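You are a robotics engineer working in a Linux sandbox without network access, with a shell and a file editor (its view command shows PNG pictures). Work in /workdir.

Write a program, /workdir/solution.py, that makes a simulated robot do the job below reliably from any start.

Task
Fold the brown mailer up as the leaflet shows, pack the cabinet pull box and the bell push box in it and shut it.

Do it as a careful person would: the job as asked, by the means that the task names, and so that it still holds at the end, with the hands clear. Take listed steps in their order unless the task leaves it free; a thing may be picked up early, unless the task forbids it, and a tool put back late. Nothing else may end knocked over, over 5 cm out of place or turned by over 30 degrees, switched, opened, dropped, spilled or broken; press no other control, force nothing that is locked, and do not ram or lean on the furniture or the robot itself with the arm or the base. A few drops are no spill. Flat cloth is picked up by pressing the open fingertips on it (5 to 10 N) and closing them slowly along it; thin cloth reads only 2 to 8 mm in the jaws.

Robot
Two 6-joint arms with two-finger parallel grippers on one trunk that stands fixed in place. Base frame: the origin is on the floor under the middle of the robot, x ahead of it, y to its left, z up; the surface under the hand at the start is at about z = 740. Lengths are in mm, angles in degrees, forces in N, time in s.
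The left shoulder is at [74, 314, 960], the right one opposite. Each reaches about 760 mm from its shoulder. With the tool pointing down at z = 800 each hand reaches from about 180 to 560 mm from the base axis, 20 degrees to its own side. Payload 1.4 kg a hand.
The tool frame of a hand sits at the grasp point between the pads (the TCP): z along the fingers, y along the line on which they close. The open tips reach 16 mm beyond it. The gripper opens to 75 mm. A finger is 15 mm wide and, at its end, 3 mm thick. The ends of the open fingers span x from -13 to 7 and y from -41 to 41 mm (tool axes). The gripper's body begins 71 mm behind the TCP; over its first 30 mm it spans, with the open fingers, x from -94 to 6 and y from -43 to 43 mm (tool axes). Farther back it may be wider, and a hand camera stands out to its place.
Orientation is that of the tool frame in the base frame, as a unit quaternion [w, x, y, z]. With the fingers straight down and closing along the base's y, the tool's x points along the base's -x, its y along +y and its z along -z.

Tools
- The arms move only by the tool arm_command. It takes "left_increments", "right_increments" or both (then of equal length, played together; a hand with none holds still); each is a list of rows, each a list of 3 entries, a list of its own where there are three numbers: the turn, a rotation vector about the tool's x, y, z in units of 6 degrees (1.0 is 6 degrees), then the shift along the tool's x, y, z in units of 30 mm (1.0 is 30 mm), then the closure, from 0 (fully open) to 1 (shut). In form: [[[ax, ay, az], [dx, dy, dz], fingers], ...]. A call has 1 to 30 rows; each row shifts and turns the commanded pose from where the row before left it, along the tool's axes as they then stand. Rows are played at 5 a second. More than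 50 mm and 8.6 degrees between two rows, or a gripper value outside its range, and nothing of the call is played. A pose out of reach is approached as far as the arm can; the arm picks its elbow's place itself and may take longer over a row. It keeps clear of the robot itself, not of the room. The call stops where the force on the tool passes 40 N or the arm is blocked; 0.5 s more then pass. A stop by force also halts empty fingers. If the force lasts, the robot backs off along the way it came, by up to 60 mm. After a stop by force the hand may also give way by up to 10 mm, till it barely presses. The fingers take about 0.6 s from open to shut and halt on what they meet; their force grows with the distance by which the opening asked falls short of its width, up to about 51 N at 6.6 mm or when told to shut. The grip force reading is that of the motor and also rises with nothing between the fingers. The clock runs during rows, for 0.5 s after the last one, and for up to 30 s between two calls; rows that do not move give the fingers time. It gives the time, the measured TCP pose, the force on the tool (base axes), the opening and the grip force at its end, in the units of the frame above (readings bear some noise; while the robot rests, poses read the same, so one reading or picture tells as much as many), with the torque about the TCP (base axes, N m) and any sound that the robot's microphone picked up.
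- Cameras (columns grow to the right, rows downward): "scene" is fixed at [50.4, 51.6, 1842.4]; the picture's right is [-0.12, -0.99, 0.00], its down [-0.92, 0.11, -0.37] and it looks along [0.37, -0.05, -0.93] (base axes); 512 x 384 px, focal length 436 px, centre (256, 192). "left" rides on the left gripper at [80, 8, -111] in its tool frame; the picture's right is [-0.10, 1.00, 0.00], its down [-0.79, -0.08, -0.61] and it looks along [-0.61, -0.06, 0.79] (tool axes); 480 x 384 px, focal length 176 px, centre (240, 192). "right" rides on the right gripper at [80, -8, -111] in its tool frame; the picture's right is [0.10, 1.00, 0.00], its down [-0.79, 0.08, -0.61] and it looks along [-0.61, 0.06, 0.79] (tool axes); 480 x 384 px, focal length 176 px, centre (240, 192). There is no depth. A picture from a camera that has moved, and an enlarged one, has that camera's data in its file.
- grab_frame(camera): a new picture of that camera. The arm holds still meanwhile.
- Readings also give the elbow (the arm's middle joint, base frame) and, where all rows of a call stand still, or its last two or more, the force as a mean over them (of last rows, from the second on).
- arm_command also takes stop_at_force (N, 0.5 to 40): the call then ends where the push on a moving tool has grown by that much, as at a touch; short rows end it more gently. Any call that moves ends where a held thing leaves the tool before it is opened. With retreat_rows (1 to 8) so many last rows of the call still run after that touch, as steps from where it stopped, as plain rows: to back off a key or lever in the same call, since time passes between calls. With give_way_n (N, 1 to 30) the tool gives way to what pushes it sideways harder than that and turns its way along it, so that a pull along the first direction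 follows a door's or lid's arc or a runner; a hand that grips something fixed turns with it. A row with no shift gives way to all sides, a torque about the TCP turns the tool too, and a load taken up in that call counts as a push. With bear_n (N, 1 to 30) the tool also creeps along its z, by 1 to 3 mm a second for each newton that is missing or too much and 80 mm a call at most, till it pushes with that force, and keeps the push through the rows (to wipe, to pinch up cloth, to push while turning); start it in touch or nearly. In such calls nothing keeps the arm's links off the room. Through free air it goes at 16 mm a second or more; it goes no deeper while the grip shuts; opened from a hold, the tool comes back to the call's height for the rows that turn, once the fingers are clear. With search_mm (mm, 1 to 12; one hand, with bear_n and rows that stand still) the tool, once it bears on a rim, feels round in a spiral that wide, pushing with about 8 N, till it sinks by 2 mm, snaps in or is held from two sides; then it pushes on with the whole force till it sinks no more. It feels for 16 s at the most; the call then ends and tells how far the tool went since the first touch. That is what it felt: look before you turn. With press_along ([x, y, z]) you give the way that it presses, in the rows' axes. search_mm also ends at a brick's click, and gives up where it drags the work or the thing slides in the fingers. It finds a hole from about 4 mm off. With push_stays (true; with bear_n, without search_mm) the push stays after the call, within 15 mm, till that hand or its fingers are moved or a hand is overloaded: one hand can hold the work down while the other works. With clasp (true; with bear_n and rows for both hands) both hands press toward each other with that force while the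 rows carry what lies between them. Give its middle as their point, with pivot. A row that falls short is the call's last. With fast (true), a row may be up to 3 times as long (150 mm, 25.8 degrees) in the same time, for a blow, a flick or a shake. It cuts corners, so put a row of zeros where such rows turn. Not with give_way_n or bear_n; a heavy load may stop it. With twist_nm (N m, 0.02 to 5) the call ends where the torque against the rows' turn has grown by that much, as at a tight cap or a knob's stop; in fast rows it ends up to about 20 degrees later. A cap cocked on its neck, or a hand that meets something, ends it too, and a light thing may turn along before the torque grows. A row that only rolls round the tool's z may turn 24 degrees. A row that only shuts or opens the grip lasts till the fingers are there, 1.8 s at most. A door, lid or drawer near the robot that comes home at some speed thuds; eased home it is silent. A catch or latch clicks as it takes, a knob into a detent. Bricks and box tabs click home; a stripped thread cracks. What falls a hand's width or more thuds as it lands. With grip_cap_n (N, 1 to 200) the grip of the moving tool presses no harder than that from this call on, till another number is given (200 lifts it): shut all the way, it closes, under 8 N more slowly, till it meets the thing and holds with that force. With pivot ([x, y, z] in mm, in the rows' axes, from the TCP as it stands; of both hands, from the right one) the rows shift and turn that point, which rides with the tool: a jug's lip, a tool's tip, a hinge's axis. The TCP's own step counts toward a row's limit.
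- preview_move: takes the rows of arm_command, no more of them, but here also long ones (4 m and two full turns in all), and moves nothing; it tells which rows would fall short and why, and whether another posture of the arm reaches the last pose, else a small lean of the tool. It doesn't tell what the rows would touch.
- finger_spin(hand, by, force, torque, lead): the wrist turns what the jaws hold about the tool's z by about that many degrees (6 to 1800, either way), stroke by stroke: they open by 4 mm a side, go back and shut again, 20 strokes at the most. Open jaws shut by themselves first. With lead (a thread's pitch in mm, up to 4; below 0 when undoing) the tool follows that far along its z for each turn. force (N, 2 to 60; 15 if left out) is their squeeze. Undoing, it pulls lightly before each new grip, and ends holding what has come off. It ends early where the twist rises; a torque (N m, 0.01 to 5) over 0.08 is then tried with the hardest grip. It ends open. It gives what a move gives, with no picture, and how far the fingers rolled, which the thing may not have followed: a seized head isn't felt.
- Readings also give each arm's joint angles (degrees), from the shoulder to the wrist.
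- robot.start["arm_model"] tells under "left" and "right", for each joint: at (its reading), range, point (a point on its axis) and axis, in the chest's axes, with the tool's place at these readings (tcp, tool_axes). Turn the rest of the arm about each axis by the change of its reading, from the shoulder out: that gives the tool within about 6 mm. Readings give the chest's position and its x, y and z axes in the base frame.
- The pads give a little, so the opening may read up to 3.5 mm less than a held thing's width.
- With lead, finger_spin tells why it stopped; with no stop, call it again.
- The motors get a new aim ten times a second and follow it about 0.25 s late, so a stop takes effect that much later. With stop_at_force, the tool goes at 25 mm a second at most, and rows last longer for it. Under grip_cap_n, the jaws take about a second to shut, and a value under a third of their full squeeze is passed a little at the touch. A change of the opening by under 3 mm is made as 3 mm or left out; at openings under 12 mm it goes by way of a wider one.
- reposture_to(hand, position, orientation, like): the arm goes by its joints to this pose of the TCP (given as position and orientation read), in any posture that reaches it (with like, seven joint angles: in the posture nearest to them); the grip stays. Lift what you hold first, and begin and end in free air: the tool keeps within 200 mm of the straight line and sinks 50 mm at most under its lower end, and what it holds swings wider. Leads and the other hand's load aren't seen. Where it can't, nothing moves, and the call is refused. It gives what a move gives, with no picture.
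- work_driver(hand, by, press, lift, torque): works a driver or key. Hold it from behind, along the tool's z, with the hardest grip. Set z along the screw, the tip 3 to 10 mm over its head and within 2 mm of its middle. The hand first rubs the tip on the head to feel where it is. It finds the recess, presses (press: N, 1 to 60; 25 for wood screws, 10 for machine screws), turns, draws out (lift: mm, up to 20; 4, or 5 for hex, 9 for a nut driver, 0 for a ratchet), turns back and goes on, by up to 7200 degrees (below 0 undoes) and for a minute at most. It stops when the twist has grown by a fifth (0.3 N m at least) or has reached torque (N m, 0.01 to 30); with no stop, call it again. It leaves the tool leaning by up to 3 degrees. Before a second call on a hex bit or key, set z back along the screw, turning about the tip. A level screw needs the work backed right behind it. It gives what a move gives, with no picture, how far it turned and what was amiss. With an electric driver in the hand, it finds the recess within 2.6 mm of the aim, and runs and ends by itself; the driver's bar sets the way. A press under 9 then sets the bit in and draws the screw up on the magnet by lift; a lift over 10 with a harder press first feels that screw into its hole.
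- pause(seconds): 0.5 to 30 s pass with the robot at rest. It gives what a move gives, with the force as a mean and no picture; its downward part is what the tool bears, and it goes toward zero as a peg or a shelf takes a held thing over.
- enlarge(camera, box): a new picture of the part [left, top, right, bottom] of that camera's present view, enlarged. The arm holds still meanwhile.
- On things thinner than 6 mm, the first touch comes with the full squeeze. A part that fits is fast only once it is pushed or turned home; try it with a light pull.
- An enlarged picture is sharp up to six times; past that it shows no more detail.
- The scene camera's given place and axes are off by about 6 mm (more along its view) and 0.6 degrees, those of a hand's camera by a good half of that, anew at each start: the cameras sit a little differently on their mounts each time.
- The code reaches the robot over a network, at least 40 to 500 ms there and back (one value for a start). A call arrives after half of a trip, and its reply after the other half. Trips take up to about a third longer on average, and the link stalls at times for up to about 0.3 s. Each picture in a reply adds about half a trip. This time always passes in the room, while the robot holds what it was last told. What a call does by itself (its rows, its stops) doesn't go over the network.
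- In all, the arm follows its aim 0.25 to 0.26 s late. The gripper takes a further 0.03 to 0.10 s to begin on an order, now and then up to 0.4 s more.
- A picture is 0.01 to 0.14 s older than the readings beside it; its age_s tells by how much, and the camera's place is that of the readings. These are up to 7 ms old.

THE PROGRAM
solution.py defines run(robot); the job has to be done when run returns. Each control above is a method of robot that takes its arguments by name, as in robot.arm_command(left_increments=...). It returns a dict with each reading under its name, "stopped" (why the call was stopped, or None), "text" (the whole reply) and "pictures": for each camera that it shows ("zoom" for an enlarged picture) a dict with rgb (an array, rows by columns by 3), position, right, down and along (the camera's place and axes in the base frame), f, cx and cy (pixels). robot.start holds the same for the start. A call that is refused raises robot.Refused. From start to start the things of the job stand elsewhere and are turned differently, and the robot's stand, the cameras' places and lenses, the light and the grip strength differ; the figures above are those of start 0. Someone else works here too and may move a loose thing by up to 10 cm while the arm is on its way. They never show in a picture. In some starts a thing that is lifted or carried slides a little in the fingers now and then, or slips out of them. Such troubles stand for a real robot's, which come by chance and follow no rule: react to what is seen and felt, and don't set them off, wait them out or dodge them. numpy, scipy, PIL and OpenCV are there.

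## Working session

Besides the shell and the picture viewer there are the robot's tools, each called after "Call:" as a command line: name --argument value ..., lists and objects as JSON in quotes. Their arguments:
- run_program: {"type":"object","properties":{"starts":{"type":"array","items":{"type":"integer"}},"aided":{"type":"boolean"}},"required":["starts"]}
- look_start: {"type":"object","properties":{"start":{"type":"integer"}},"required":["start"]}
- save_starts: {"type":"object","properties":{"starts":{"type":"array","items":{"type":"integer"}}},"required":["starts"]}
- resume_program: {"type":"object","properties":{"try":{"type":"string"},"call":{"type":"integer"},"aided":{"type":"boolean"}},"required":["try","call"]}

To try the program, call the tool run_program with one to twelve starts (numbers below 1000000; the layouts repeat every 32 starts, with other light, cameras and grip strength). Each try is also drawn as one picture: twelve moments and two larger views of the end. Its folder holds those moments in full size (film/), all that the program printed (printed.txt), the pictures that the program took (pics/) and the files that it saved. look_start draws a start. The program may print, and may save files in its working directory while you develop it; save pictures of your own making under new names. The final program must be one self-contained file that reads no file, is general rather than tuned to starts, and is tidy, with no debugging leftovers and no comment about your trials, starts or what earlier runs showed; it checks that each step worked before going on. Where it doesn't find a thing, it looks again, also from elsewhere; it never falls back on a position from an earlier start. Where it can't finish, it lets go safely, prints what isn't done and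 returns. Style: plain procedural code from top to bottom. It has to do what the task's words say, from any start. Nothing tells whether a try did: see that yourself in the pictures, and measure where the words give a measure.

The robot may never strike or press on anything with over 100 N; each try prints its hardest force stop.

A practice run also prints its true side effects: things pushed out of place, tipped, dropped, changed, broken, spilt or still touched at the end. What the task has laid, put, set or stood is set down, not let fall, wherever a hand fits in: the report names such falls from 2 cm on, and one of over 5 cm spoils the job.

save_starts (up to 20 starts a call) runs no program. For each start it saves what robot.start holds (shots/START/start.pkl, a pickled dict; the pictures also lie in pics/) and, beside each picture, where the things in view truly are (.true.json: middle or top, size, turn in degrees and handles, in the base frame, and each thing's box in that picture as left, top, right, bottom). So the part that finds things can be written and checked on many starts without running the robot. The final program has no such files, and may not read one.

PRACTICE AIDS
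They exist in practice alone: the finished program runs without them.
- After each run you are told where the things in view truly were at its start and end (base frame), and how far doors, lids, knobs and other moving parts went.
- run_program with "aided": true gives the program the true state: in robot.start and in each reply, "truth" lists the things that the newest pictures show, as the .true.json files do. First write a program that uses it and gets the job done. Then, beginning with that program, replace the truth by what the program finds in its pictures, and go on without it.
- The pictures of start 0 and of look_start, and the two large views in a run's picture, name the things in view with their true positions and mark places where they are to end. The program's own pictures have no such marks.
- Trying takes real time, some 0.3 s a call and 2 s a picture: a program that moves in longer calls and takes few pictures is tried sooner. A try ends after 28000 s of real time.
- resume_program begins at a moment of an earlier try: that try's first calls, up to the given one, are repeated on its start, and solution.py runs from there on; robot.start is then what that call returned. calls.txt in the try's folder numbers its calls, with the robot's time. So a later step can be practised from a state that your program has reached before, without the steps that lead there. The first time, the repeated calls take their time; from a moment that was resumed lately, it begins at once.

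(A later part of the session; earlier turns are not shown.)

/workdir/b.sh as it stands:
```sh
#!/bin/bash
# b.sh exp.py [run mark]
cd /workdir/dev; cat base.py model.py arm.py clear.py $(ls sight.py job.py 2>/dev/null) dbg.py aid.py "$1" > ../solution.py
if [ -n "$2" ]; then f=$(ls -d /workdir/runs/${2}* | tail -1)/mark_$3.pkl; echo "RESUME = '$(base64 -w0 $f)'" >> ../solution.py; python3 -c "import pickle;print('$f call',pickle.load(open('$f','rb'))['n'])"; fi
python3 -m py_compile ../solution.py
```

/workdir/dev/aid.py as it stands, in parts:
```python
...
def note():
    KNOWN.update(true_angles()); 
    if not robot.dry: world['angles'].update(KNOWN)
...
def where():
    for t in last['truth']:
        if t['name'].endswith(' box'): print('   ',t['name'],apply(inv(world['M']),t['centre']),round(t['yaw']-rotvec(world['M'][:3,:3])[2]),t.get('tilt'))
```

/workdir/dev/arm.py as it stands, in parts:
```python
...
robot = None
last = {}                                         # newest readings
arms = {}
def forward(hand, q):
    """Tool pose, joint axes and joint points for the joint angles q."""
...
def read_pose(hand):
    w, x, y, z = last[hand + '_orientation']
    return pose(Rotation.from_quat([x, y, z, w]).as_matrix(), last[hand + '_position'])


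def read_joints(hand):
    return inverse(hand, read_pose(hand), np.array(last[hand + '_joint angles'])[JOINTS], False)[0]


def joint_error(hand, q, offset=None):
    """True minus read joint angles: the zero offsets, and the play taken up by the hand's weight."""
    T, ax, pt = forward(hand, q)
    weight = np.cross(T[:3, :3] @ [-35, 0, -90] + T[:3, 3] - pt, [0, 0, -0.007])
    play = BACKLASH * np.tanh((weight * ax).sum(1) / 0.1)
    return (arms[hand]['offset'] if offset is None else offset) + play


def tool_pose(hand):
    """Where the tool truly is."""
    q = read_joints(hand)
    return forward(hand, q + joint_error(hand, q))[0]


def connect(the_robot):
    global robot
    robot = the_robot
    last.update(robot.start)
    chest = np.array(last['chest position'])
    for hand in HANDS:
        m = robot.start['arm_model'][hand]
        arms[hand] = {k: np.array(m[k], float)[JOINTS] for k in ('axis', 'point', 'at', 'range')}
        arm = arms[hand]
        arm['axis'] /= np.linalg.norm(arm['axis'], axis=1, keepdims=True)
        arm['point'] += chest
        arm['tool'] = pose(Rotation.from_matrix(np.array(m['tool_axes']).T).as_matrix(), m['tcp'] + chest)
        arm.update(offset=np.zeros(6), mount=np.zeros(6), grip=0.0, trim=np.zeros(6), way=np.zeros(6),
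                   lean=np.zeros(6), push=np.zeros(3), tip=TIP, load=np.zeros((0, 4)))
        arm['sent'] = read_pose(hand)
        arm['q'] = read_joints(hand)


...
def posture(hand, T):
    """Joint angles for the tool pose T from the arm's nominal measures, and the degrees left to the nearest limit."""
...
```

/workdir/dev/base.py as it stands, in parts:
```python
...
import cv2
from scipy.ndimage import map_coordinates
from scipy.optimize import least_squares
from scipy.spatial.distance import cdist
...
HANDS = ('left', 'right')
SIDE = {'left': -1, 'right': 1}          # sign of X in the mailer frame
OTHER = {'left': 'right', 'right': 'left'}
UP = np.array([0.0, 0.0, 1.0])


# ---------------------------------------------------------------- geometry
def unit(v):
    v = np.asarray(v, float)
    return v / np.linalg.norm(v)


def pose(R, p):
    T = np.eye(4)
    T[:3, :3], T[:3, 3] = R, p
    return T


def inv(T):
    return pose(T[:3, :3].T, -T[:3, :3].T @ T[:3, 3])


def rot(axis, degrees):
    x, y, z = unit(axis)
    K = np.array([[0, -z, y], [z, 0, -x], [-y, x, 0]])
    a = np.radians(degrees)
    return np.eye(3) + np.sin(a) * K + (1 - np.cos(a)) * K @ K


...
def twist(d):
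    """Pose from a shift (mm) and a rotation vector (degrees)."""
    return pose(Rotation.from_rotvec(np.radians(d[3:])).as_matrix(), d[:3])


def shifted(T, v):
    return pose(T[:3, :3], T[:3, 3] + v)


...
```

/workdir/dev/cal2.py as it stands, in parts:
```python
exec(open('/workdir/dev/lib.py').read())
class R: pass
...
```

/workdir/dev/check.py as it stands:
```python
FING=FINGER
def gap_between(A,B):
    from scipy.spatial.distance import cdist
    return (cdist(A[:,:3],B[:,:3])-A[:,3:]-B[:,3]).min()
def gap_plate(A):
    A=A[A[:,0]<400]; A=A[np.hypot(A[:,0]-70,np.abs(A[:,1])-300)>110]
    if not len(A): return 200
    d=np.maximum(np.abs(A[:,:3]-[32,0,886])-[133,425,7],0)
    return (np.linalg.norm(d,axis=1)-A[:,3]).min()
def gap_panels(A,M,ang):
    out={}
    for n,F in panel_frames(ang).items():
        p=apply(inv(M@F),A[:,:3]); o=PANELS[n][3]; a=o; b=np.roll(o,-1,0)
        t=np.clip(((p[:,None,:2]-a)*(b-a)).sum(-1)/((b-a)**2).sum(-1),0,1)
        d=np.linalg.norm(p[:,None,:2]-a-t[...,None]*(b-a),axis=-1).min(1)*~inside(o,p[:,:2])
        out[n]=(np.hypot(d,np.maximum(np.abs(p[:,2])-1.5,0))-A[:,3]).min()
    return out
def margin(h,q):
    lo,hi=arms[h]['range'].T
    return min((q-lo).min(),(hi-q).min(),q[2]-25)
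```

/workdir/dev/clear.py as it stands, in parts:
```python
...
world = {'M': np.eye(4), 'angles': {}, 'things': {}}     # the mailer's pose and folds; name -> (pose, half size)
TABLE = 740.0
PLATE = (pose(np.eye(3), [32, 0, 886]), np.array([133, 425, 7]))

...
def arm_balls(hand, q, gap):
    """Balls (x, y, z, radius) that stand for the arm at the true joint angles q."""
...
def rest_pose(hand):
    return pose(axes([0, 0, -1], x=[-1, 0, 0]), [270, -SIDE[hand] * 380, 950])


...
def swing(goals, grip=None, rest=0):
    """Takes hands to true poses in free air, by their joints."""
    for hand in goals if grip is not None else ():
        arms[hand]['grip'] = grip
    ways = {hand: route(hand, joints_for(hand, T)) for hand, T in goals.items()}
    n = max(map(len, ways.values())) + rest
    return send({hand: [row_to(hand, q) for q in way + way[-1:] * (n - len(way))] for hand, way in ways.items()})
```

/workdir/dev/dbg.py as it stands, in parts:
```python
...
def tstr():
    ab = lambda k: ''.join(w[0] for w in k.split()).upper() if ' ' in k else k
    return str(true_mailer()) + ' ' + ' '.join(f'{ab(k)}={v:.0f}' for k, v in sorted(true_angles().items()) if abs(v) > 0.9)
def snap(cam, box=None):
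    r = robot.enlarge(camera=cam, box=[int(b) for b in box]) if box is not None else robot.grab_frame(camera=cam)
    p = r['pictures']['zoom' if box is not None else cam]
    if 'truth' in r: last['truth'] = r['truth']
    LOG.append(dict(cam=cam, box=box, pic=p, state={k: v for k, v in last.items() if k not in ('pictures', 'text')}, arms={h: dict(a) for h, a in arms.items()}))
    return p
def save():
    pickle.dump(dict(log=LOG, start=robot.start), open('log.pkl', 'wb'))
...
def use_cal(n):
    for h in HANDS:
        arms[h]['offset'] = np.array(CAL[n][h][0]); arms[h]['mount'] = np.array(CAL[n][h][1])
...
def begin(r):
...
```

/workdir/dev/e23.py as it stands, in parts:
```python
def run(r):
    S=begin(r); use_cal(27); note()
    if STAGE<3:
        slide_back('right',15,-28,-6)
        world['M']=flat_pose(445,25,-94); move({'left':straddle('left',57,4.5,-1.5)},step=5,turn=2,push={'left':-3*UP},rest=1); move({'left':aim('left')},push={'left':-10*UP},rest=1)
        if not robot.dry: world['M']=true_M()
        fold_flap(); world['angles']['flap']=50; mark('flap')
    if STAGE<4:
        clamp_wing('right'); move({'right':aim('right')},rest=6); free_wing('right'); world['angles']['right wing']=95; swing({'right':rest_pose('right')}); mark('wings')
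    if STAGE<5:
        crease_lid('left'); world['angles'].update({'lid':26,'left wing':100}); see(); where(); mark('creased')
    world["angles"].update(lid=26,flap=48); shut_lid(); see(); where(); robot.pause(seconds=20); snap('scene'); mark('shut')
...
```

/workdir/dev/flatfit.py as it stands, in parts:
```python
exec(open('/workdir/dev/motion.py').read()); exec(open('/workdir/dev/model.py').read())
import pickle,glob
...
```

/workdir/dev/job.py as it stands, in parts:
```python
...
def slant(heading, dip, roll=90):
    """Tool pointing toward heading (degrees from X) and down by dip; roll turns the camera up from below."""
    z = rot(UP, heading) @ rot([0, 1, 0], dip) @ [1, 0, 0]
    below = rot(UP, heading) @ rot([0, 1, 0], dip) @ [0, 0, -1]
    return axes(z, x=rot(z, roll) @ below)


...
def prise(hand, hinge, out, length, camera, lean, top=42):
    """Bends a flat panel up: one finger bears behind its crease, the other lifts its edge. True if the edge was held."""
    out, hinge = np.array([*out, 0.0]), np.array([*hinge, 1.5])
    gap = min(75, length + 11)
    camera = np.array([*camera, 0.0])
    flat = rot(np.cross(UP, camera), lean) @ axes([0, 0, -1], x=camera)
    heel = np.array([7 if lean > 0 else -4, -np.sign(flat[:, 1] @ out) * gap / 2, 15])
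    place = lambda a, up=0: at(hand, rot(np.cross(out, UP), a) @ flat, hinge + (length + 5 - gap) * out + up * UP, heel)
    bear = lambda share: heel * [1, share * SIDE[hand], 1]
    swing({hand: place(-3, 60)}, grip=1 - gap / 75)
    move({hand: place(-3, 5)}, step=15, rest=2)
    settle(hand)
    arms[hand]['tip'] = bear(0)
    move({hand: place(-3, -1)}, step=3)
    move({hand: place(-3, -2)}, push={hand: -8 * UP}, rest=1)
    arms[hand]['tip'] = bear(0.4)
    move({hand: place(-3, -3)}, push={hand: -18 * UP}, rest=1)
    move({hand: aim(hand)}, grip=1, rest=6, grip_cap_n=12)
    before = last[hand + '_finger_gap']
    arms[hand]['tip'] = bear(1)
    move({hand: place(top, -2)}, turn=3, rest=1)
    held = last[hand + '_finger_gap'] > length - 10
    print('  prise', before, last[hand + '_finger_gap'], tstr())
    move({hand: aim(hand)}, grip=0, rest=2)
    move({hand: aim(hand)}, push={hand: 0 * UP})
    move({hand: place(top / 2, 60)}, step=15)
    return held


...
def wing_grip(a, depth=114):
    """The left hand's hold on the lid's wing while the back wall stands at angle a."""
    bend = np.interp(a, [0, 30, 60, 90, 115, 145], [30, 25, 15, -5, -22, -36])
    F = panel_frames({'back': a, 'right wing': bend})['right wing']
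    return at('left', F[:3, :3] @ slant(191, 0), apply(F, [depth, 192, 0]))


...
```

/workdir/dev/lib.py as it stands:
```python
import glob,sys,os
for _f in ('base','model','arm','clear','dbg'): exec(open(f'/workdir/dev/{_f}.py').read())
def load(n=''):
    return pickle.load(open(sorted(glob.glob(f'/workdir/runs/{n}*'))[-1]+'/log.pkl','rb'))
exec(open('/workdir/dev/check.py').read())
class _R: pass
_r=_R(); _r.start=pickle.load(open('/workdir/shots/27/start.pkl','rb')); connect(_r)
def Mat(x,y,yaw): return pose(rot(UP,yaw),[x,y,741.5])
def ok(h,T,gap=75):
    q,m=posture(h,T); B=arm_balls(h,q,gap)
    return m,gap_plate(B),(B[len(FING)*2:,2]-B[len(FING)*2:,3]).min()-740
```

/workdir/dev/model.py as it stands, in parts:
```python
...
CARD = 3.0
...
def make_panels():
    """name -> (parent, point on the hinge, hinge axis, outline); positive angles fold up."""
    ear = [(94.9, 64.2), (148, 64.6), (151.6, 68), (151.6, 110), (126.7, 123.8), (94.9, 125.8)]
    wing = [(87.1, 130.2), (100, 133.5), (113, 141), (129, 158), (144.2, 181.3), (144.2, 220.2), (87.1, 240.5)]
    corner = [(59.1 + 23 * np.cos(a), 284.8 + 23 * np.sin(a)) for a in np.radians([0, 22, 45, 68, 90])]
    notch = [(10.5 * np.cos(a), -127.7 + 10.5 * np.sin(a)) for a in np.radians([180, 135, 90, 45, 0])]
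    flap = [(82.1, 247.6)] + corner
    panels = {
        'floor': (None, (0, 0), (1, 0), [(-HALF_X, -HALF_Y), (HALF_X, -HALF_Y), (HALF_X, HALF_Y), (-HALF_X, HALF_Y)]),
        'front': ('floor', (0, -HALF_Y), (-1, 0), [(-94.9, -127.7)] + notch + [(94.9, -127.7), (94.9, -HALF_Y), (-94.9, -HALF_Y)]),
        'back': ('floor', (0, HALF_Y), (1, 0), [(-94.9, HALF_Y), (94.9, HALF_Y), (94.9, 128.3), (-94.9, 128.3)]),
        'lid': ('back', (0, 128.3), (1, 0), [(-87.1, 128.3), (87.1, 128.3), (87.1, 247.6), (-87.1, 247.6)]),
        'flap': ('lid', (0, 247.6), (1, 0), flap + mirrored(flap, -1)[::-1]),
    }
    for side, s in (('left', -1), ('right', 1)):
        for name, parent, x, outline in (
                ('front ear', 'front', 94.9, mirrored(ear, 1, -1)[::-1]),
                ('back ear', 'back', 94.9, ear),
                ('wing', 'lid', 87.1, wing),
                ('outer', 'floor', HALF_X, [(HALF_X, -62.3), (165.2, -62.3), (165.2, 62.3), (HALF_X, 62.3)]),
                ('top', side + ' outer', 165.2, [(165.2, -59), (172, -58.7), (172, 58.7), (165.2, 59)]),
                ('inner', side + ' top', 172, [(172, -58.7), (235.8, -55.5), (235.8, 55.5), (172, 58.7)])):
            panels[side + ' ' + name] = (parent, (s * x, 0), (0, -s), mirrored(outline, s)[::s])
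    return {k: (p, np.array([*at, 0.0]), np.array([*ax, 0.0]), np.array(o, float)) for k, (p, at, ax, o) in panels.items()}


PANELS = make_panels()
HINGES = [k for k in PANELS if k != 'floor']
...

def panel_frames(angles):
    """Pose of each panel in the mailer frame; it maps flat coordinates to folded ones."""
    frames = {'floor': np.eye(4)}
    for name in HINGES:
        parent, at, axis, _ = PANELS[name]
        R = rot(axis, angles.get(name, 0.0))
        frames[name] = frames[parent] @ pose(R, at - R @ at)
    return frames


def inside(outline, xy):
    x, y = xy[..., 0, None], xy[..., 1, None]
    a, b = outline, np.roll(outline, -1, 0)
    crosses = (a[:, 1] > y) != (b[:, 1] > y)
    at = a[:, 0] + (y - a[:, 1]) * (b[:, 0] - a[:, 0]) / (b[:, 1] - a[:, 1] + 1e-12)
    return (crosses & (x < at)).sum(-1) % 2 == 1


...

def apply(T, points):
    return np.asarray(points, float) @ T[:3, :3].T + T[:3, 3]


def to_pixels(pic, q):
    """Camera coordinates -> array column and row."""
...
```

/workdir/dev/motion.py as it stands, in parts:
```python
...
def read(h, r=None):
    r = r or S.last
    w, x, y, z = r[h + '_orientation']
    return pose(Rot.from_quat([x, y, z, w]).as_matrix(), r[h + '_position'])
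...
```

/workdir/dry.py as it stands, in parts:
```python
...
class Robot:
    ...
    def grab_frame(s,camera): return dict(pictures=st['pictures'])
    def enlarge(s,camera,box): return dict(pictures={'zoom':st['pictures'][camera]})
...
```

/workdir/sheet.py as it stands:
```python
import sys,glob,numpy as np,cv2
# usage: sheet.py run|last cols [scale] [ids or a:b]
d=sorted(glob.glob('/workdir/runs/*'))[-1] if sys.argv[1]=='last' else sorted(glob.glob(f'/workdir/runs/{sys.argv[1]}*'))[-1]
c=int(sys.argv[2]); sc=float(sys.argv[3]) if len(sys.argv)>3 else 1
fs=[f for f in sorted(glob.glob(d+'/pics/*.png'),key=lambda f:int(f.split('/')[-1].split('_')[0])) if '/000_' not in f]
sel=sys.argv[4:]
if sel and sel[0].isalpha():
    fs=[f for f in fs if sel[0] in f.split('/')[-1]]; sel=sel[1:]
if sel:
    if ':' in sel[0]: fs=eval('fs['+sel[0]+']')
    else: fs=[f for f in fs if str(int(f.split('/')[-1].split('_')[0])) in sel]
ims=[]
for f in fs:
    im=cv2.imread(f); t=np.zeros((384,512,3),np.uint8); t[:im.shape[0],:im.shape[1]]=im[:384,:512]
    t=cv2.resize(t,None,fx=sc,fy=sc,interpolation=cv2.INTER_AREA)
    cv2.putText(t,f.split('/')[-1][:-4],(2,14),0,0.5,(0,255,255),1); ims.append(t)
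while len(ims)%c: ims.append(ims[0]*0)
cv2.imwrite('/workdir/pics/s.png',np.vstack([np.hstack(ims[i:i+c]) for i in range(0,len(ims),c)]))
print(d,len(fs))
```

View /workdir/pics/s.png

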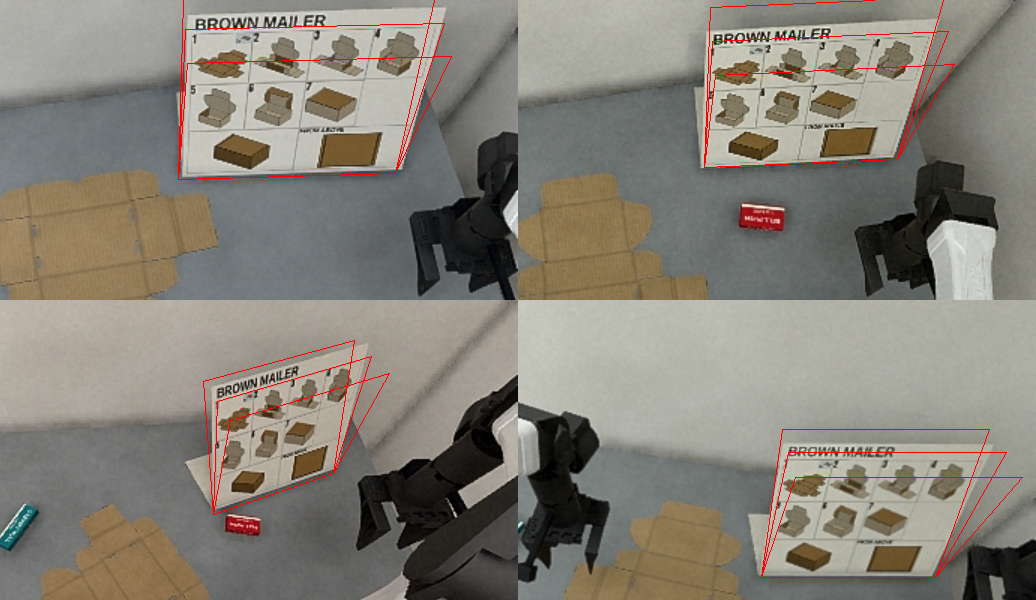

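```bash
cd /workdir && cat > dev/e24.py <<'E'
def look_pose(hand, centre, heading=55, dip=63, back=165, height=1000):
    R = slant(-SIDE[hand] * -heading, dip, 0)
    return pose(R, [*(centre[:2] - back * unit(R[:2, 2])), height])
def run(r):
    S=begin(r); use_cal(27); note()
    c=world['M'][:3,3]
    for h in HANDS: print(posture(h,look_pose(h,c)))
    swing({h:look_pose(h,c) for h in HANDS},grip=0,rest=2)
    for h in HANDS: snap(h); snap(h,[110,0,370,208]); print(tstr())
    snap('scene')
    swing({h:rest_pose(h) for h in HANDS}); snap('scene',[170,170,330,290]); save()
E
./b.sh e24.py 047 creased; python3 dry.py 27 | tail
```

```text
/workdir/runs/047_start27/mark_creased.pkl call 560
(array([ 26.1,   1. , 100.1,  54.8,  77.3, -26.2]), np.float64(33.161447357939096))
(array([ 26.2,   1.1, 100.1,  54.8,  77.4, -26.1]), np.float64(33.1867064981239))
451,0,741,-90,0 flap=48 front=90 LFE=90 LI=94 LO=90 LT=85 LW=104 RFE=90 RI=90 RO=90 RT=89 RW=100
451,0,741,-90,0 flap=48 front=90 LFE=90 LI=94 LO=90 LT=85 LW=104 RFE=90 RI=90 RO=90 RT=89 RW=100
dry ok, t= 996.8
```

Call:
resume_program --try "047_start27" --call 560 --aided true

```text
start 27: the program ran to its end; ended at 998 s after 8 calls; force stops 0; side effects: none; picture: runs/052_start27/film.png
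truly, at the start (base frame, mm): brown mailer middle [400.0, 18.0, 741.0], turned -85.0 degrees; cabinet pull box middle [483.0, 303.0, 750.0], turned 154.0 degrees; brown mailer inside top [404.0, 18.0, 743.0], turned -85.0 degrees; bell push box middle [556.0, -218.0, 750.0], turned -144.0 degrees; brown mailer left inner wall middle [384.0, 223.0, 741.0], turned to 0.0 degrees (shut 90.0, open 0.0); brown mailer right inner wall middle [417.0, -186.0, 741.0], turned to 0.0 degrees (shut 90.0, open 0.0); brown mailer left wall top middle [387.0, 186.0, 741.0], turned to 0.0 degrees (shut 90.0, open 0.0); brown mailer right wall top middle [414.0, -150.0, 741.0], turned to 0.0 degrees (shut 90.0, open 0.0); leaflet middle [755.0, -404.0, 873.0], turned -91.0 degrees; brown mailer left outer wall middle [390.0, 150.0, 741.0], turned to 0.0 degrees (shut 90.0, open 0.0); brown mailer right front ear middle [317.0, -112.0, 741.0], turned to -0.0 degrees (shut 90.0, open 0.0)
truly, at the end (base frame, mm): brown mailer middle [451.0, 0.0, 741.0], turned -90.0 degrees; cabinet pull box middle [484.0, 4.0, 753.0], turned 91.0 degrees; brown mailer inside top [455.0, 0.0, 743.0], turned -90.0 degrees; bell push box middle [437.0, -4.0, 753.0], turned -89.0 degrees; brown mailer left wall top middle [451.0, 96.0, 809.0], turned to 85.3 degrees (shut 90.0, open 0.0); brown mailer left lid wing middle [463.0, 82.0, 851.0], turned to 103.5 degrees (shut 90.0, open 0.0); brown mailer right wall top middle [451.0, -95.0, 809.0], turned to 89.1 degrees (shut 90.0, open 0.0); brown mailer right lid wing middle [463.0, -82.0, 851.0], turned to 99.8 degrees (shut 90.0, open 0.0); brown mailer left outer wall middle [451.0, 99.0, 775.0], turned to 89.6 degrees (shut 90.0, open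 0.0); brown mailer right outer wall middle [451.0, -98.0, 775.0], turned to 89.6 degrees (shut 90.0, open 0.0); brown mailer left inner wall middle [451.0, 92.0, 776.0], turned to 94.1 degrees (shut 90.0, open 0.0); brown mailer right inner wall middle [451.0, -91.0, 776.0], turned to 90.3 degrees (shut 90.0, open 0.0); brown mailer tuck flap middle [429.0, 0.0, 923.0], turned to 47.7 degrees (shut 90.0, open 0.0); brown mailer front wall middle [389.0, 0.0, 775.0], turned to 89.5 degrees (shut 90.0, open 0.0); brown mailer lid middle [485.0, 1.0, 862.0], turned to 26.4 degrees (shut 90.0, open 0.0)
truly, parts that move: brown mailer left inner wall turns from 90 (shut) to 0 (open) degrees: 0 at the start, 0 to 94.1 on the way, 94.1 at the end; brown mailer right inner wall turns from 90 (shut) to 0 (open) degrees: 0 at the start, 0 to 90.3 on the way, 90.3 at the end; brown mailer left wall top turns from 90 (shut) to 0 (open) degrees: 0 at the start, 0 to 85.3 on the way, 85.3 at the end; brown mailer right wall top turns from 90 (shut) to 0 (open) degrees: 0 at the start, 0 to 89.1 on the way, 89.1 at the end; brown mailer left outer wall turns from 90 (shut) to 0 (open) degrees: 0 at the start, 0 to 89.6 on the way, 89.6 at the end; brown mailer right front ear turns from 90 (shut) to 0 (open) degrees: -0 at the start, -0 to 89.5 on the way, 89.5 at the end; brown mailer left lid wing turns from 90 (shut) to 0 (open) degrees: 103.5 at the start, 103.5 to 103.5 on the way, 103.5 at the end; brown mailer right lid wing turns from 90 (shut) to 0 (open) degrees: 99.8 at the start, 99.8 to 99.8 on the way, 99.8 at the end
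(array([ 26.1,   1. , 100.1,  54.8,  77.3, -26.2]), np.float64(33.161447357939096))
(array([ 26.2,   1.1, 100.1,  54.8,  77.4, -26.1]), np.float64(33.1867064981239))
451,0,741,-90,0 flap=48 front=90 LFE=90 LI=94 LO=90 LT=85 LW=104 lid=26 RI=90 RO=90 RT=89 RW=100
451,0,741,-90,0 flap=48 front=90 LI=94 LO=90 LT=85 LW=104 lid=26 RFE=90 RI=90 RO=90 RT=89 RW=100
```

```bash
cd /workdir && python3 sheet.py last 3 1; ls runs/052*/pics
```

```text
/workdir/runs/052_start27 7
631_scene.json
631_scene.png
633_left.json
633_left.png
634_zoom.json
634_zoom.png
635_right.json
635_right.png
636_zoom.json
636_zoom.png
637_scene.json
637_scene.png
639_zoom.json
639_zoom.png
```

View /workdir/pics/s.png

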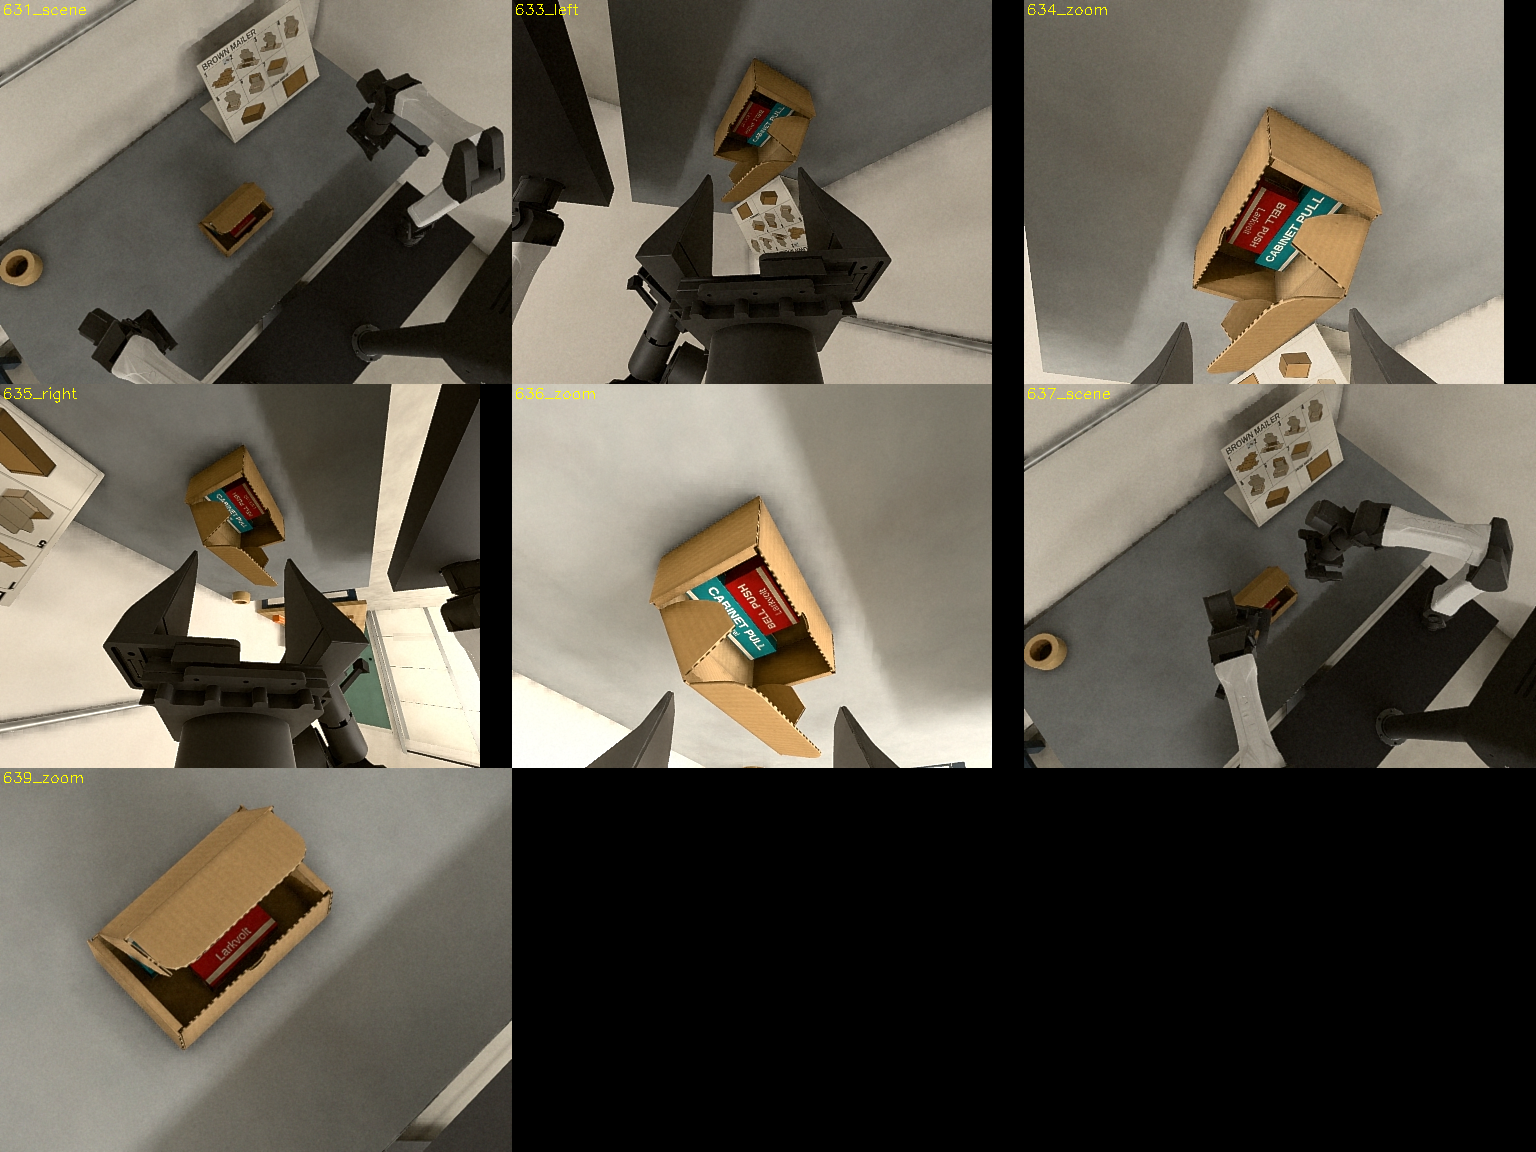

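```bash
cd /workdir && cp -r dev dev_old_ctx 2>/dev/null; rm -f dev_old_ctx/*.pkl; python3 - <<'E'
s=open('dev/model.py').read()
a=s.index('SLOTS = '); b=s.index('def panel_frames')
s=s[:a]+"\n\n"+s[b:]
a=s.index('def inside(')
s=s[:a]+'''def make_cover():
    """Panel number at each square millimetre of the flat blank, -1 beside it."""
    cover = np.full((640, 640), -1, np.int32)
    for k, panel in enumerate(PANELS.values()):
        cv2.fillPoly(cover, [np.round((panel[3] + 320) * 8).astype(np.int32)], k, shift=3)
    return cover


def make_rim(spacing=5.0):
    """Points along the edges of all panels: panel number, flat place, outward normal."""
    rim = []
    for k, (_, _, _, outline) in enumerate(PANELS.values()):
        for a, b in zip(outline, np.roll(outline, -1, 0)):
            n = int(np.linalg.norm(b - a) / spacing)
            x, y = unit(b - a)
            rim += [[k, *(a + s * (b - a)), 0, y, -x, 0] for s in (np.arange(n) + 0.5) / max(n, 1)]
    rim = np.array(rim)
    return rim[:, 0].astype(int), rim[:, 1:4], rim[:, 4:7]


def carried_by(hinge, panel):
    return panel is not None and (panel == hinge or carried_by(hinge, PANELS[panel][0]))


COVER = make_cover()
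RIM_PANEL, RIM_AT, RIM_OUT = make_rim()
CARRIES = np.array([[carried_by(hinge, panel) for hinge in HINGES] for panel in PANELS])


def panel_poses(M, angles):
    return M @ np.array(list(panel_frames(angles).values()))


def placed(poses, panel, points):
    """Flat points, each on its own panel, where the panels' poses put them."""
    return np.einsum('nij,nj->ni', poses[panel, :3, :3], points) + poses[panel, :3, 3]


def surface(angles, spacing=22):
    """Points spread over the card, in the mailer frame."""
    y, x = np.nonzero(COVER[::spacing, ::spacing] >= 0)
    flat = np.c_[x, y, 0 * x] * spacing - [320, 320, 0]
    return placed(panel_poses(np.eye(4), angles), COVER[y * spacing, x * spacing], flat)


def first_hit(poses, eye, points):
    """The panel that each ray from the eye through a point meets first (-1 for none), and how far along it."""
    R, origin = poses[:, :3, :3], poses[:, :3, 3]
    start = np.einsum('kji,kj->ki', R, eye - origin)[:, None]
    ray = (points - eye) @ R
    far = -start[..., 2] / (ray[..., 2] + 1e-9)
    x, y = (np.clip(start[..., i] + far * ray[..., i] + 320.5, 0, 639).astype(int) for i in (0, 1))
    far[(COVER[y, x] != np.arange(len(poses))[:, None]) | (far < 0)] = np.inf
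    nearest = far.min(0)
    return np.where(np.isfinite(nearest), far.argmin(0), -1), nearest
'''
open('dev/model.py','w').write(s)
s=open('dev/base.py').read()
s=s.replace("from scipy.ndimage import map_coordinates\n","")
s=s.replace("def shifted(T, v):",'''def apply(T, points):
    return np.asarray(points, float) @ T[:3, :3].T + T[:3, 3]


def shifted(T, v):''')
s+='''

def table_pose(x, y, yaw, z=TABLE + 1.5):
    return pose(rot(UP, yaw), [x, y, z])


def yaw_of(T):
    return np.degrees(np.arctan2(T[1, 0], T[0, 0]))


def nudged(T, x, y, yaw):
    return pose(rot(UP, yaw) @ T[:3, :3], T[:3, 3] + [x, y, 0])


def grid(*ranges):
    return np.stack(np.meshgrid(*ranges, indexing='ij'), -1).reshape(-1, len(ranges)).astype(float)
'''
s=s.replace("UP = np.array([0.0, 0.0, 1.0])\n","UP = np.array([0.0, 0.0, 1.0])\nTABLE = 740.0\n")
open('dev/base.py','w').write(s)
s=open('dev/clear.py').read().replace("TABLE = 740.0\n",""); open('dev/clear.py','w').write(s)
E
cat > dev/sight.py <<'E'


# ---------------------------------------------------------------- pictures
table_colour = {}


def camera_pose(view, offset=None, mount=None):
    """True pose of the camera that took a view, by the arm's calibration."""
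    hand = view['camera']
    if hand not in HANDS:
        return view['given']
    q = view['joints'] + joint_error(hand, view['joints'], offset)
    return forward(hand, q)[0] @ view['mount'] @ twist(arms[hand]['mount'] if mount is None else mount)


def to_pixels(view, points):
    q = apply(inv(view['pose']), points)
    return q[..., :2] / np.maximum(q[..., 2:], 1e-3) * view['f'] + view['centre']


def sample(image, uv):
    uv = np.clip(uv, -9, 999).astype(np.float32)
    return cv2.remap(image, uv.reshape(len(uv), -1, 2), None, cv2.INTER_LINEAR).reshape(uv.shape[:-1] + image.shape[2:])


def tints(rgb, grey):
    """Red against blue, green against both and brightness, all measured against the table's grey."""
    r, g, b = np.moveaxis((rgb + 4) / (grey + 4), -1, 0)
    return (r - b) / (r + g + b), (g - (r + b) / 2) / (r + g + b), (r + g + b) / 3


def make_view(camera, pic):
    """A picture with its camera's pose and, for each colour, a map: 1 that colour, -1 another, 0 hidden."""
    R = Rotation.from_matrix(np.column_stack([pic['right'], pic['down'], pic['along']])).as_matrix()
    view = dict(camera=camera, given=pose(R, pic['position']), f=pic['f'], centre=np.array([pic['cx'], pic['cy']]) - 0.5)
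    if camera in HANDS:
        view.update(joints=read_joints(camera), mount=inv(read_pose(camera)) @ view['given'])
    view['pose'] = camera_pose(view)
    rgb = cv2.GaussianBlur(pic['rgb'].astype(np.float32), (0, 0), 0.8)
    rows, columns = rgb.shape[:2]
    eye, coarse = view['pose'][:3, 3], grid(range(2, rows, 4), range(2, columns, 4))
    rays = np.c_[(coarse[:, ::-1] - view['centre']) / view['f'], np.ones(len(coarse))] @ view['pose'][:3, :3].T
    rays /= np.linalg.norm(rays, axis=1, keepdims=True)
    balls = np.vstack([arm_balls(h, read_joints(h) + arms[h]['offset'], last[h + '_finger_gap']) for h in HANDS]) - [*eye, 0]
    far, radius = np.linalg.norm(balls[:, :3], axis=1), np.maximum(balls[:, 3] + 4, 11)
    hidden = (rays @ balls[:, :3].T > np.sqrt(np.maximum(far ** 2 - radius ** 2, 0)))[:, far > radius + 35].any(1)
    ground = eye + rays * (eye[2] - TABLE) / np.maximum(-rays[:, 2:], 1e-3)
    table = rgb[2::4, 2::4].reshape(-1, 3)[~hidden & (np.abs(ground[:, :2] - [500, 0]) < [270, 620]).all(1)]
    grey = table_colour.get(camera, np.full(3, 120, np.float32))
    for spread in (0.08, 0.05):
        warm, green, light = tints(table, grey)
        plain = (np.abs(warm) < spread) & (np.abs(green) < spread) & (light > 0.35)
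        if plain.sum() > 200:
            grey = table_colour[camera] = np.median(table[plain], 0)
    warm, green, light = tints(rgb, grey)
    ramp = lambda value, low, high: np.clip((value - low) / (high - low), 0, 1)
    clear = cv2.resize(np.float32(~hidden).reshape(-1, len(range(2, columns, 4))), (columns, rows))
    red, teal = ramp(-green, 0.04, 0.1) * ramp(warm, 0.08, 0.16), ramp(-warm, 0.06, 0.14)
    card = ramp(warm, 0.05, 0.13) * (1 - red)
    plain = (1 - np.maximum(card, np.maximum(red, teal))) * ramp(light, 0.3, 0.45)
    paper = ramp(light, 1.12, 1.3)
    filled = lambda share: cv2.morphologyEx(share, cv2.MORPH_CLOSE, np.ones((9, 9)))
    view.update(card=(card - plain) * clear, paper=plain * (2 * paper - 1) * clear,
                red=(filled(red) - (1 - filled(red)) * (card + plain * (1 - paper))) * clear,
                teal=(filled(teal) - (1 - filled(teal)) * (card + plain * (1 - paper))) * clear,
                layers=np.dstack([card, warm * light, np.log(light + 0.08), clear]))
    return view


def take(camera, around=None):
    """A new view; a hand camera's is enlarged to what lies around the given points."""
    if around is None:
        return make_view(camera, picture(camera))
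    eye = dict(pose=tool_pose(camera) @ arms[camera]['camera'], f=robot.start['pictures'][camera]['f'], centre=[240, 192])
    uv = np.clip(to_pixels(eye, around), 0, [480, 384])
    half = np.array([5, 4]) * int(np.clip((np.ptp(uv, axis=0) / [10, 8]).max() + 5, 16, 48))
    middle = np.clip((uv.min(0) + uv.max(0)) // 2, half, [480, 384] - half)
    return make_view(camera, picture(camera, [int(v) for v in (*middle - half, *middle + half)]))


# ---------------------------------------------------------------- finding things
def best_pose(views, colour, points, T, reach, turn, step, signs=1):
    """The pose near T at which most of a thing's points show its colour, and that share (-1 to 1)."""
    spin = np.degrees(step / np.hypot(*points[:, :2].T).max()) * 1.4
    while True:
        span = lambda limit, by: np.arange(-int(limit / by), int(limit / by) + 1) * by
        shifts, turns = grid(span(reach, step), span(reach, step), [0]), span(turn, spin)
        score = np.zeros((len(turns), len(shifts)))
        for view in views:
            blur = 0.5 * step * view['f'] / np.linalg.norm(view['pose'][:3, 3] - T[:3, 3])
            image = cv2.GaussianBlur(view[colour], (0, 0), max(blur, 1))
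            for k, yaw in enumerate(turns):
                spots = np.float32(apply(nudged(T, 0, 0, yaw), points) + shifts[:, None])
                score[k] += (sample(image, to_pixels(view, spots)) * signs).mean(1)
        k, j = np.unravel_index(score.argmax(), score.shape)
        T = nudged(T, *shifts[j, :2], turns[k])
        if step < 1.5:
            return T, score.max() / len(views)
        reach, turn, step, spin = 1.5 * step, 1.5 * spin, step / 2.5, spin / 2.5


def visible_edges(view, poses):
    """The edge points of the mailer that a view should show, with their pixels and outward normals there."""
    eye = view['pose'][:3, 3]
    P = placed(poses, RIM_PANEL, RIM_AT)
    out = placed(poses, RIM_PANEL, RIM_AT + RIM_OUT) - P
    normal = poses[RIM_PANEL, :3, 2]
    inner = first_hit(poses, eye, P - 2.5 * out)[0]
    beyond, far = first_hit(poses, eye, P + 3.5 * out)
    flush = (np.abs((normal * poses[beyond, :3, 2]).sum(1)) > 0.85) & (np.abs(far - 1) < 0.02)
    side = np.sign(((eye - P) * normal).sum(1) * ((P - eye) * out).sum(1))
    P = P + (side * CARD / 2 * (beyond < 0))[:, None] * normal
    uv = to_pixels(view, P)
    keep = (inner == RIM_PANEL) & ~flush & (np.abs(uv - [240, 192]) < [236, 188]).all(1)
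    P, uv, out = P[keep], uv[keep], out[keep]
    along = to_pixels(view, P + np.cross(normal[keep], out)) - uv
    scale = view['f'] / apply(inv(view['pose']), P)[:, 2]
    length = np.linalg.norm(along, axis=1) + 1e-9
    across = along[:, ::-1] * [1, -1] / length[:, None]
    across *= np.sign(((to_pixels(view, P + out) - uv) * across).sum(1))[:, None]
    return dict(P=P, uv=uv, across=across, scale=scale, panel=RIM_PANEL[keep], outer=beyond[keep] < 0,
                weight=np.minimum(length / scale, 1))


def match_edges(view, poses, reach):
    """Adds how far out (mm) the picture's edge lies from each expected one, and how plain it is (0 to 1)."""
    edges = visible_edges(view, poses)
    if not len(edges['P']):
        return dict(edges, off=np.zeros(0), strength=np.zeros(0))
    pace = np.maximum(0.75, reach * edges['scale'] / 20)[:, None]
    count = int(np.ceil((reach * edges['scale'] / pace[:, 0]).max())) + 3
    steps = np.arange(-count, count + 1) * pace
    card, warmth, light, clear = np.moveaxis(sample(view['layers'], edges['uv'][:, None] + steps[..., None] * edges['across'][:, None]), -1, 0)
    drop = lambda a, by: a[:, 3 - by:a.shape[1] - 3 - by] - a[:, 3 + by:a.shape[1] - 3 + by]
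    outer = edges['outer'][:, None]
    strength = np.clip(np.where(outer, 1.3 * drop(card, 3), np.abs(drop(light, 2)) / 0.25), 0, 1) * (clear[:, 3:-3] > 0.9)
    slope = np.where(outer, np.maximum(drop(warmth, 1), 0), np.abs(drop(light, 1))) ** 2 + 1e-9
    off = steps[:, 3:-3] / edges['scale'][:, None]
    best = (strength * np.exp(-(off / reach) ** 2)).argmax(1)
    near = slope * (np.abs(np.arange(off.shape[1]) - best[:, None]) <= 3)
    edges['weight'] = edges['weight'] * (clear[:, count] > 0.9)
    return dict(edges, off=(near * off).sum(1) / near.sum(1), strength=strength[np.arange(len(best)), best])


def agreement(views, M, angles, reach=4.0):
    """Sum of the expected edges that the views bear out, less those that they don't, and the sum of all."""
    poses, total = panel_poses(M, angles), np.zeros(2)
    for view in views:
        e = match_edges(view, poses, reach)
        weight = e['weight'] * np.where(e['outer'], 1, 0.6)
        total += [weight @ (1.4 * e['strength'] * np.exp(-(e['off'] / reach) ** 2) - 0.4), weight.sum()]
    return total


def fit_edges(views, M, angles, spread, reaches):
    """Pulls the mailer's pose (3), its folds and each view's camera (6) onto the edges, each as loosely as its spread."""
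    views, x = [dict(view, told=view['pose']) for view in views], np.zeros(len(spread))
    first = 3 + len(HINGES)
    for reach in (*reaches, None):
        now, folds = nudged(M, *x[:3]), {name: angles.get(name, 0.0) + d for name, d in zip(HINGES, x[3:])}
        for k, view in enumerate(views):
            view['pose'] = view['told'] @ twist(x[first + 6 * k:first + 6 * k + 6])
        if reach is None:
            return now, folds, views, information
        poses, slopes, offs, weights = panel_poses(now, folds), [], [], []
        for k, view in enumerate(views):
            e = match_edges(view, poses, reach)
            q = apply(inv(view['pose']), e['P'])
            n = np.c_[e['across'], -(e['across'] * q[:, :2]).sum(1) / q[:, 2]]
            N = n @ view['pose'][:3, :3].T
            lever = lambda point, axis: np.radians((np.cross(axis, e['P'] - point) * N).sum(1))
            J = np.zeros((len(q), len(x)))
            J[:, :3] = np.c_[N[:, :2], lever(now[:3, 3], UP)]
            for j, (name, F) in enumerate(zip(HINGES, poses[1:])):
                J[:, 3 + j] = lever(apply(F, PANELS[name][1]), F[:3, :3] @ PANELS[name][2]) * CARRIES[e['panel'], j]
            J[:, first + 6 * k:first + 6 * k + 6] = -np.c_[n, np.radians(np.cross(q, n))]
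            slopes.append(J), offs.append(e['off'])
            weights.append(e['weight'] * e['strength'] ** 2 * np.where(e['outer'], 1, 0.3))
        J, off, weight = np.vstack(slopes), np.concatenate(offs), np.concatenate(weights)
        step = np.zeros(len(x))
        for width in (1, 0.5, 0.3, 0.2, 0.2):
            w = weight / (1 + ((off - J @ step) / max(0.8, width * reach)) ** 2) / 2
            information = J.T @ (J * w[:, None]) + np.diag(spread ** -2.0)
            step = np.linalg.solve(information, J.T @ (w * off) - x / spread ** 2)
        x = x + step
E
python3 - <<'E'
s=open('/workdir/dev/arm.py').read()
s=s.replace("""        arm['sent'] = read_pose(hand)
        arm['q'] = read_joints(hand)
""","""        arm.update(sent=read_pose(hand), q=read_joints(hand), camera=inv(read_pose(hand)) @ given_pose(last['pictures'][hand]))
""")
s=s.replace('''def connect(''','''def given_pose(pic):
    R = np.column_stack([pic['right'], pic['down'], pic['along']])
    return pose(Rotation.from_matrix(R).as_matrix(), pic['position'])


def picture(camera, box=None):
    if box is None:
        return robot.grab_frame(camera=camera)['pictures'][camera]
    return robot.enlarge(camera=camera, box=box)['pictures']['zoom']


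def connect(''')
open('/workdir/dev/arm.py','w').write(s)
s=open('/workdir/dev/sight.py').read()
s=s.replace("""    R = Rotation.from_matrix(np.column_stack([pic['right'], pic['down'], pic['along']])).as_matrix()
    view = dict(camera=camera, given=pose(R, pic['position']),""","""    view = dict(camera=camera, given=given_pose(pic),""")
open('/workdir/dev/sight.py','w').write(s)
s=open('/workdir/dev/lib.py').read().replace("'clear','dbg'","'clear','sight','dbg'")
s+='''
def replay(e):
    last.update(e['state']); return make_view(e['cam'],e['pic'])
def overlay(view,pic,M,ang,scale=1):
    im=cv2.resize(pic['rgb'][...,::-1].copy(),None,fx=scale,fy=scale); e=match_edges(view,panel_poses(M,ang),4)
    for uv,o,s,w in zip(e['uv'],e['outer'],e['strength']*np.exp(-(e['off']/4)**2),e['weight']):
        if w>0: cv2.circle(im,tuple(np.round((uv+.5)*scale-.5).astype(int).tolist()),1,((0,255,0) if o else (255,255,0)) if s>.4 else (0,0,255),-1)
    return im
def sheet(ims,c):
    h,w=max(i.shape[0] for i in ims),max(i.shape[1] for i in ims); ims=[np.pad(i,((0,h-i.shape[0]),(0,w-i.shape[1]),(0,0))) for i in ims]
    while len(ims)%c: ims.append(ims[0]*0)
    cv2.imwrite('/workdir/pics/s.png',np.vstack([np.hstack(ims[i:i+c]) for i in range(0,len(ims),c)]))
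def shot(s):
    import json
    st=pickle.load(open(f'/workdir/shots/{s}/start.pkl','rb')); T={}
    for f in glob.glob(f'/workdir/shots/{s}/pics/*.true.json'):
        for t in json.load(open(f))['things']: T[t['name']]=t
    return st,T
'''
open('/workdir/dev/lib.py','w').write(s)
E
cat > t.py <<'E'
exec(open('/workdir/dev/lib.py').read())
import time
D=load('052'); use_cal(27)
A={'flap':48,'front':89.5,'back':90,'lid':26.4,'left wing':103.5,'right wing':100}
for s in HANDS: A.update({s+' '+k:v for k,v in (('front ear',90),('back ear',90),('outer',90),('top',88),('inner',92))})
E=[D['log'][i] for i in (1,3)]
t=time.time(); V=[replay(e) for e in E]; print(time.time()-t)
M=table_pose(451,0,-90)
t=time.time(); print(agreement(V,M,A),time.time()-t)
t=time.time(); M2,sc=best_pose(V,'card',surface(A),table_pose(400,60,-75),120,30,10); print(M2[:3,3],yaw_of(M2),sc,time.time()-t)
spread=np.r_[20,20,10,[10]*16,[1,1,1,.2,.2,.2]*2]
t=time.time(); M3,B,W,I=fit_edges(V,M2,A,spread,(8,5,4,3)); print(M3[:3,3],yaw_of(M3),{k:round(v,1) for k,v in B.items()},np.sqrt(np.diag(np.linalg.inv(I))),time.time()-t,agreement(W,M3,B))
sheet([overlay(v,e['pic'],M,A,1.6) for v,e in zip(V,E)]+[overlay(v,e['pic'],M3,B,1.6) for v,e in zip(W,E)],2)
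E
python3 t.py
```

```text
0.10094714164733887
[333.7 592.6] 0.006064653396606445
[447.8   1.6 741.5] -89.64562290717758 0.8571405112743378 0.18928813934326172
[452.3   1.2 741.5] -89.47367838480822 {'front': np.float64(90.2), 'back': np.float64(90.8), 'lid': np.float64(27.0), 'flap': np.float64(46.6), 'left front ear': np.float64(89.9), 'left back ear': np.float64(90.2), 'left wing': np.float64(104.5), 'left outer': np.float64(90.9), 'left top': np.float64(87.7), 'left inner': np.float64(93.1), 'right front ear': np.float64(89.6), 'right back ear': np.float64(90.0), 'right wing': np.float64(99.0), 'right outer': np.float64(90.7), 'right top': np.float64(88.4), 'right inner': np.float64(85.9)} [ 1.   0.9  0.2  0.4  0.4  0.6  0.7 10.  10.   1.1  0.4  4.4  4.2  9.9 10.   1.1  0.4  4.6  4.4  0.9  0.7  0.8  0.1  0.1  0.1  0.9  0.7  0.8  0.1  0.1  0.1] 0.030934572219848633 [496.5 584.9]
```

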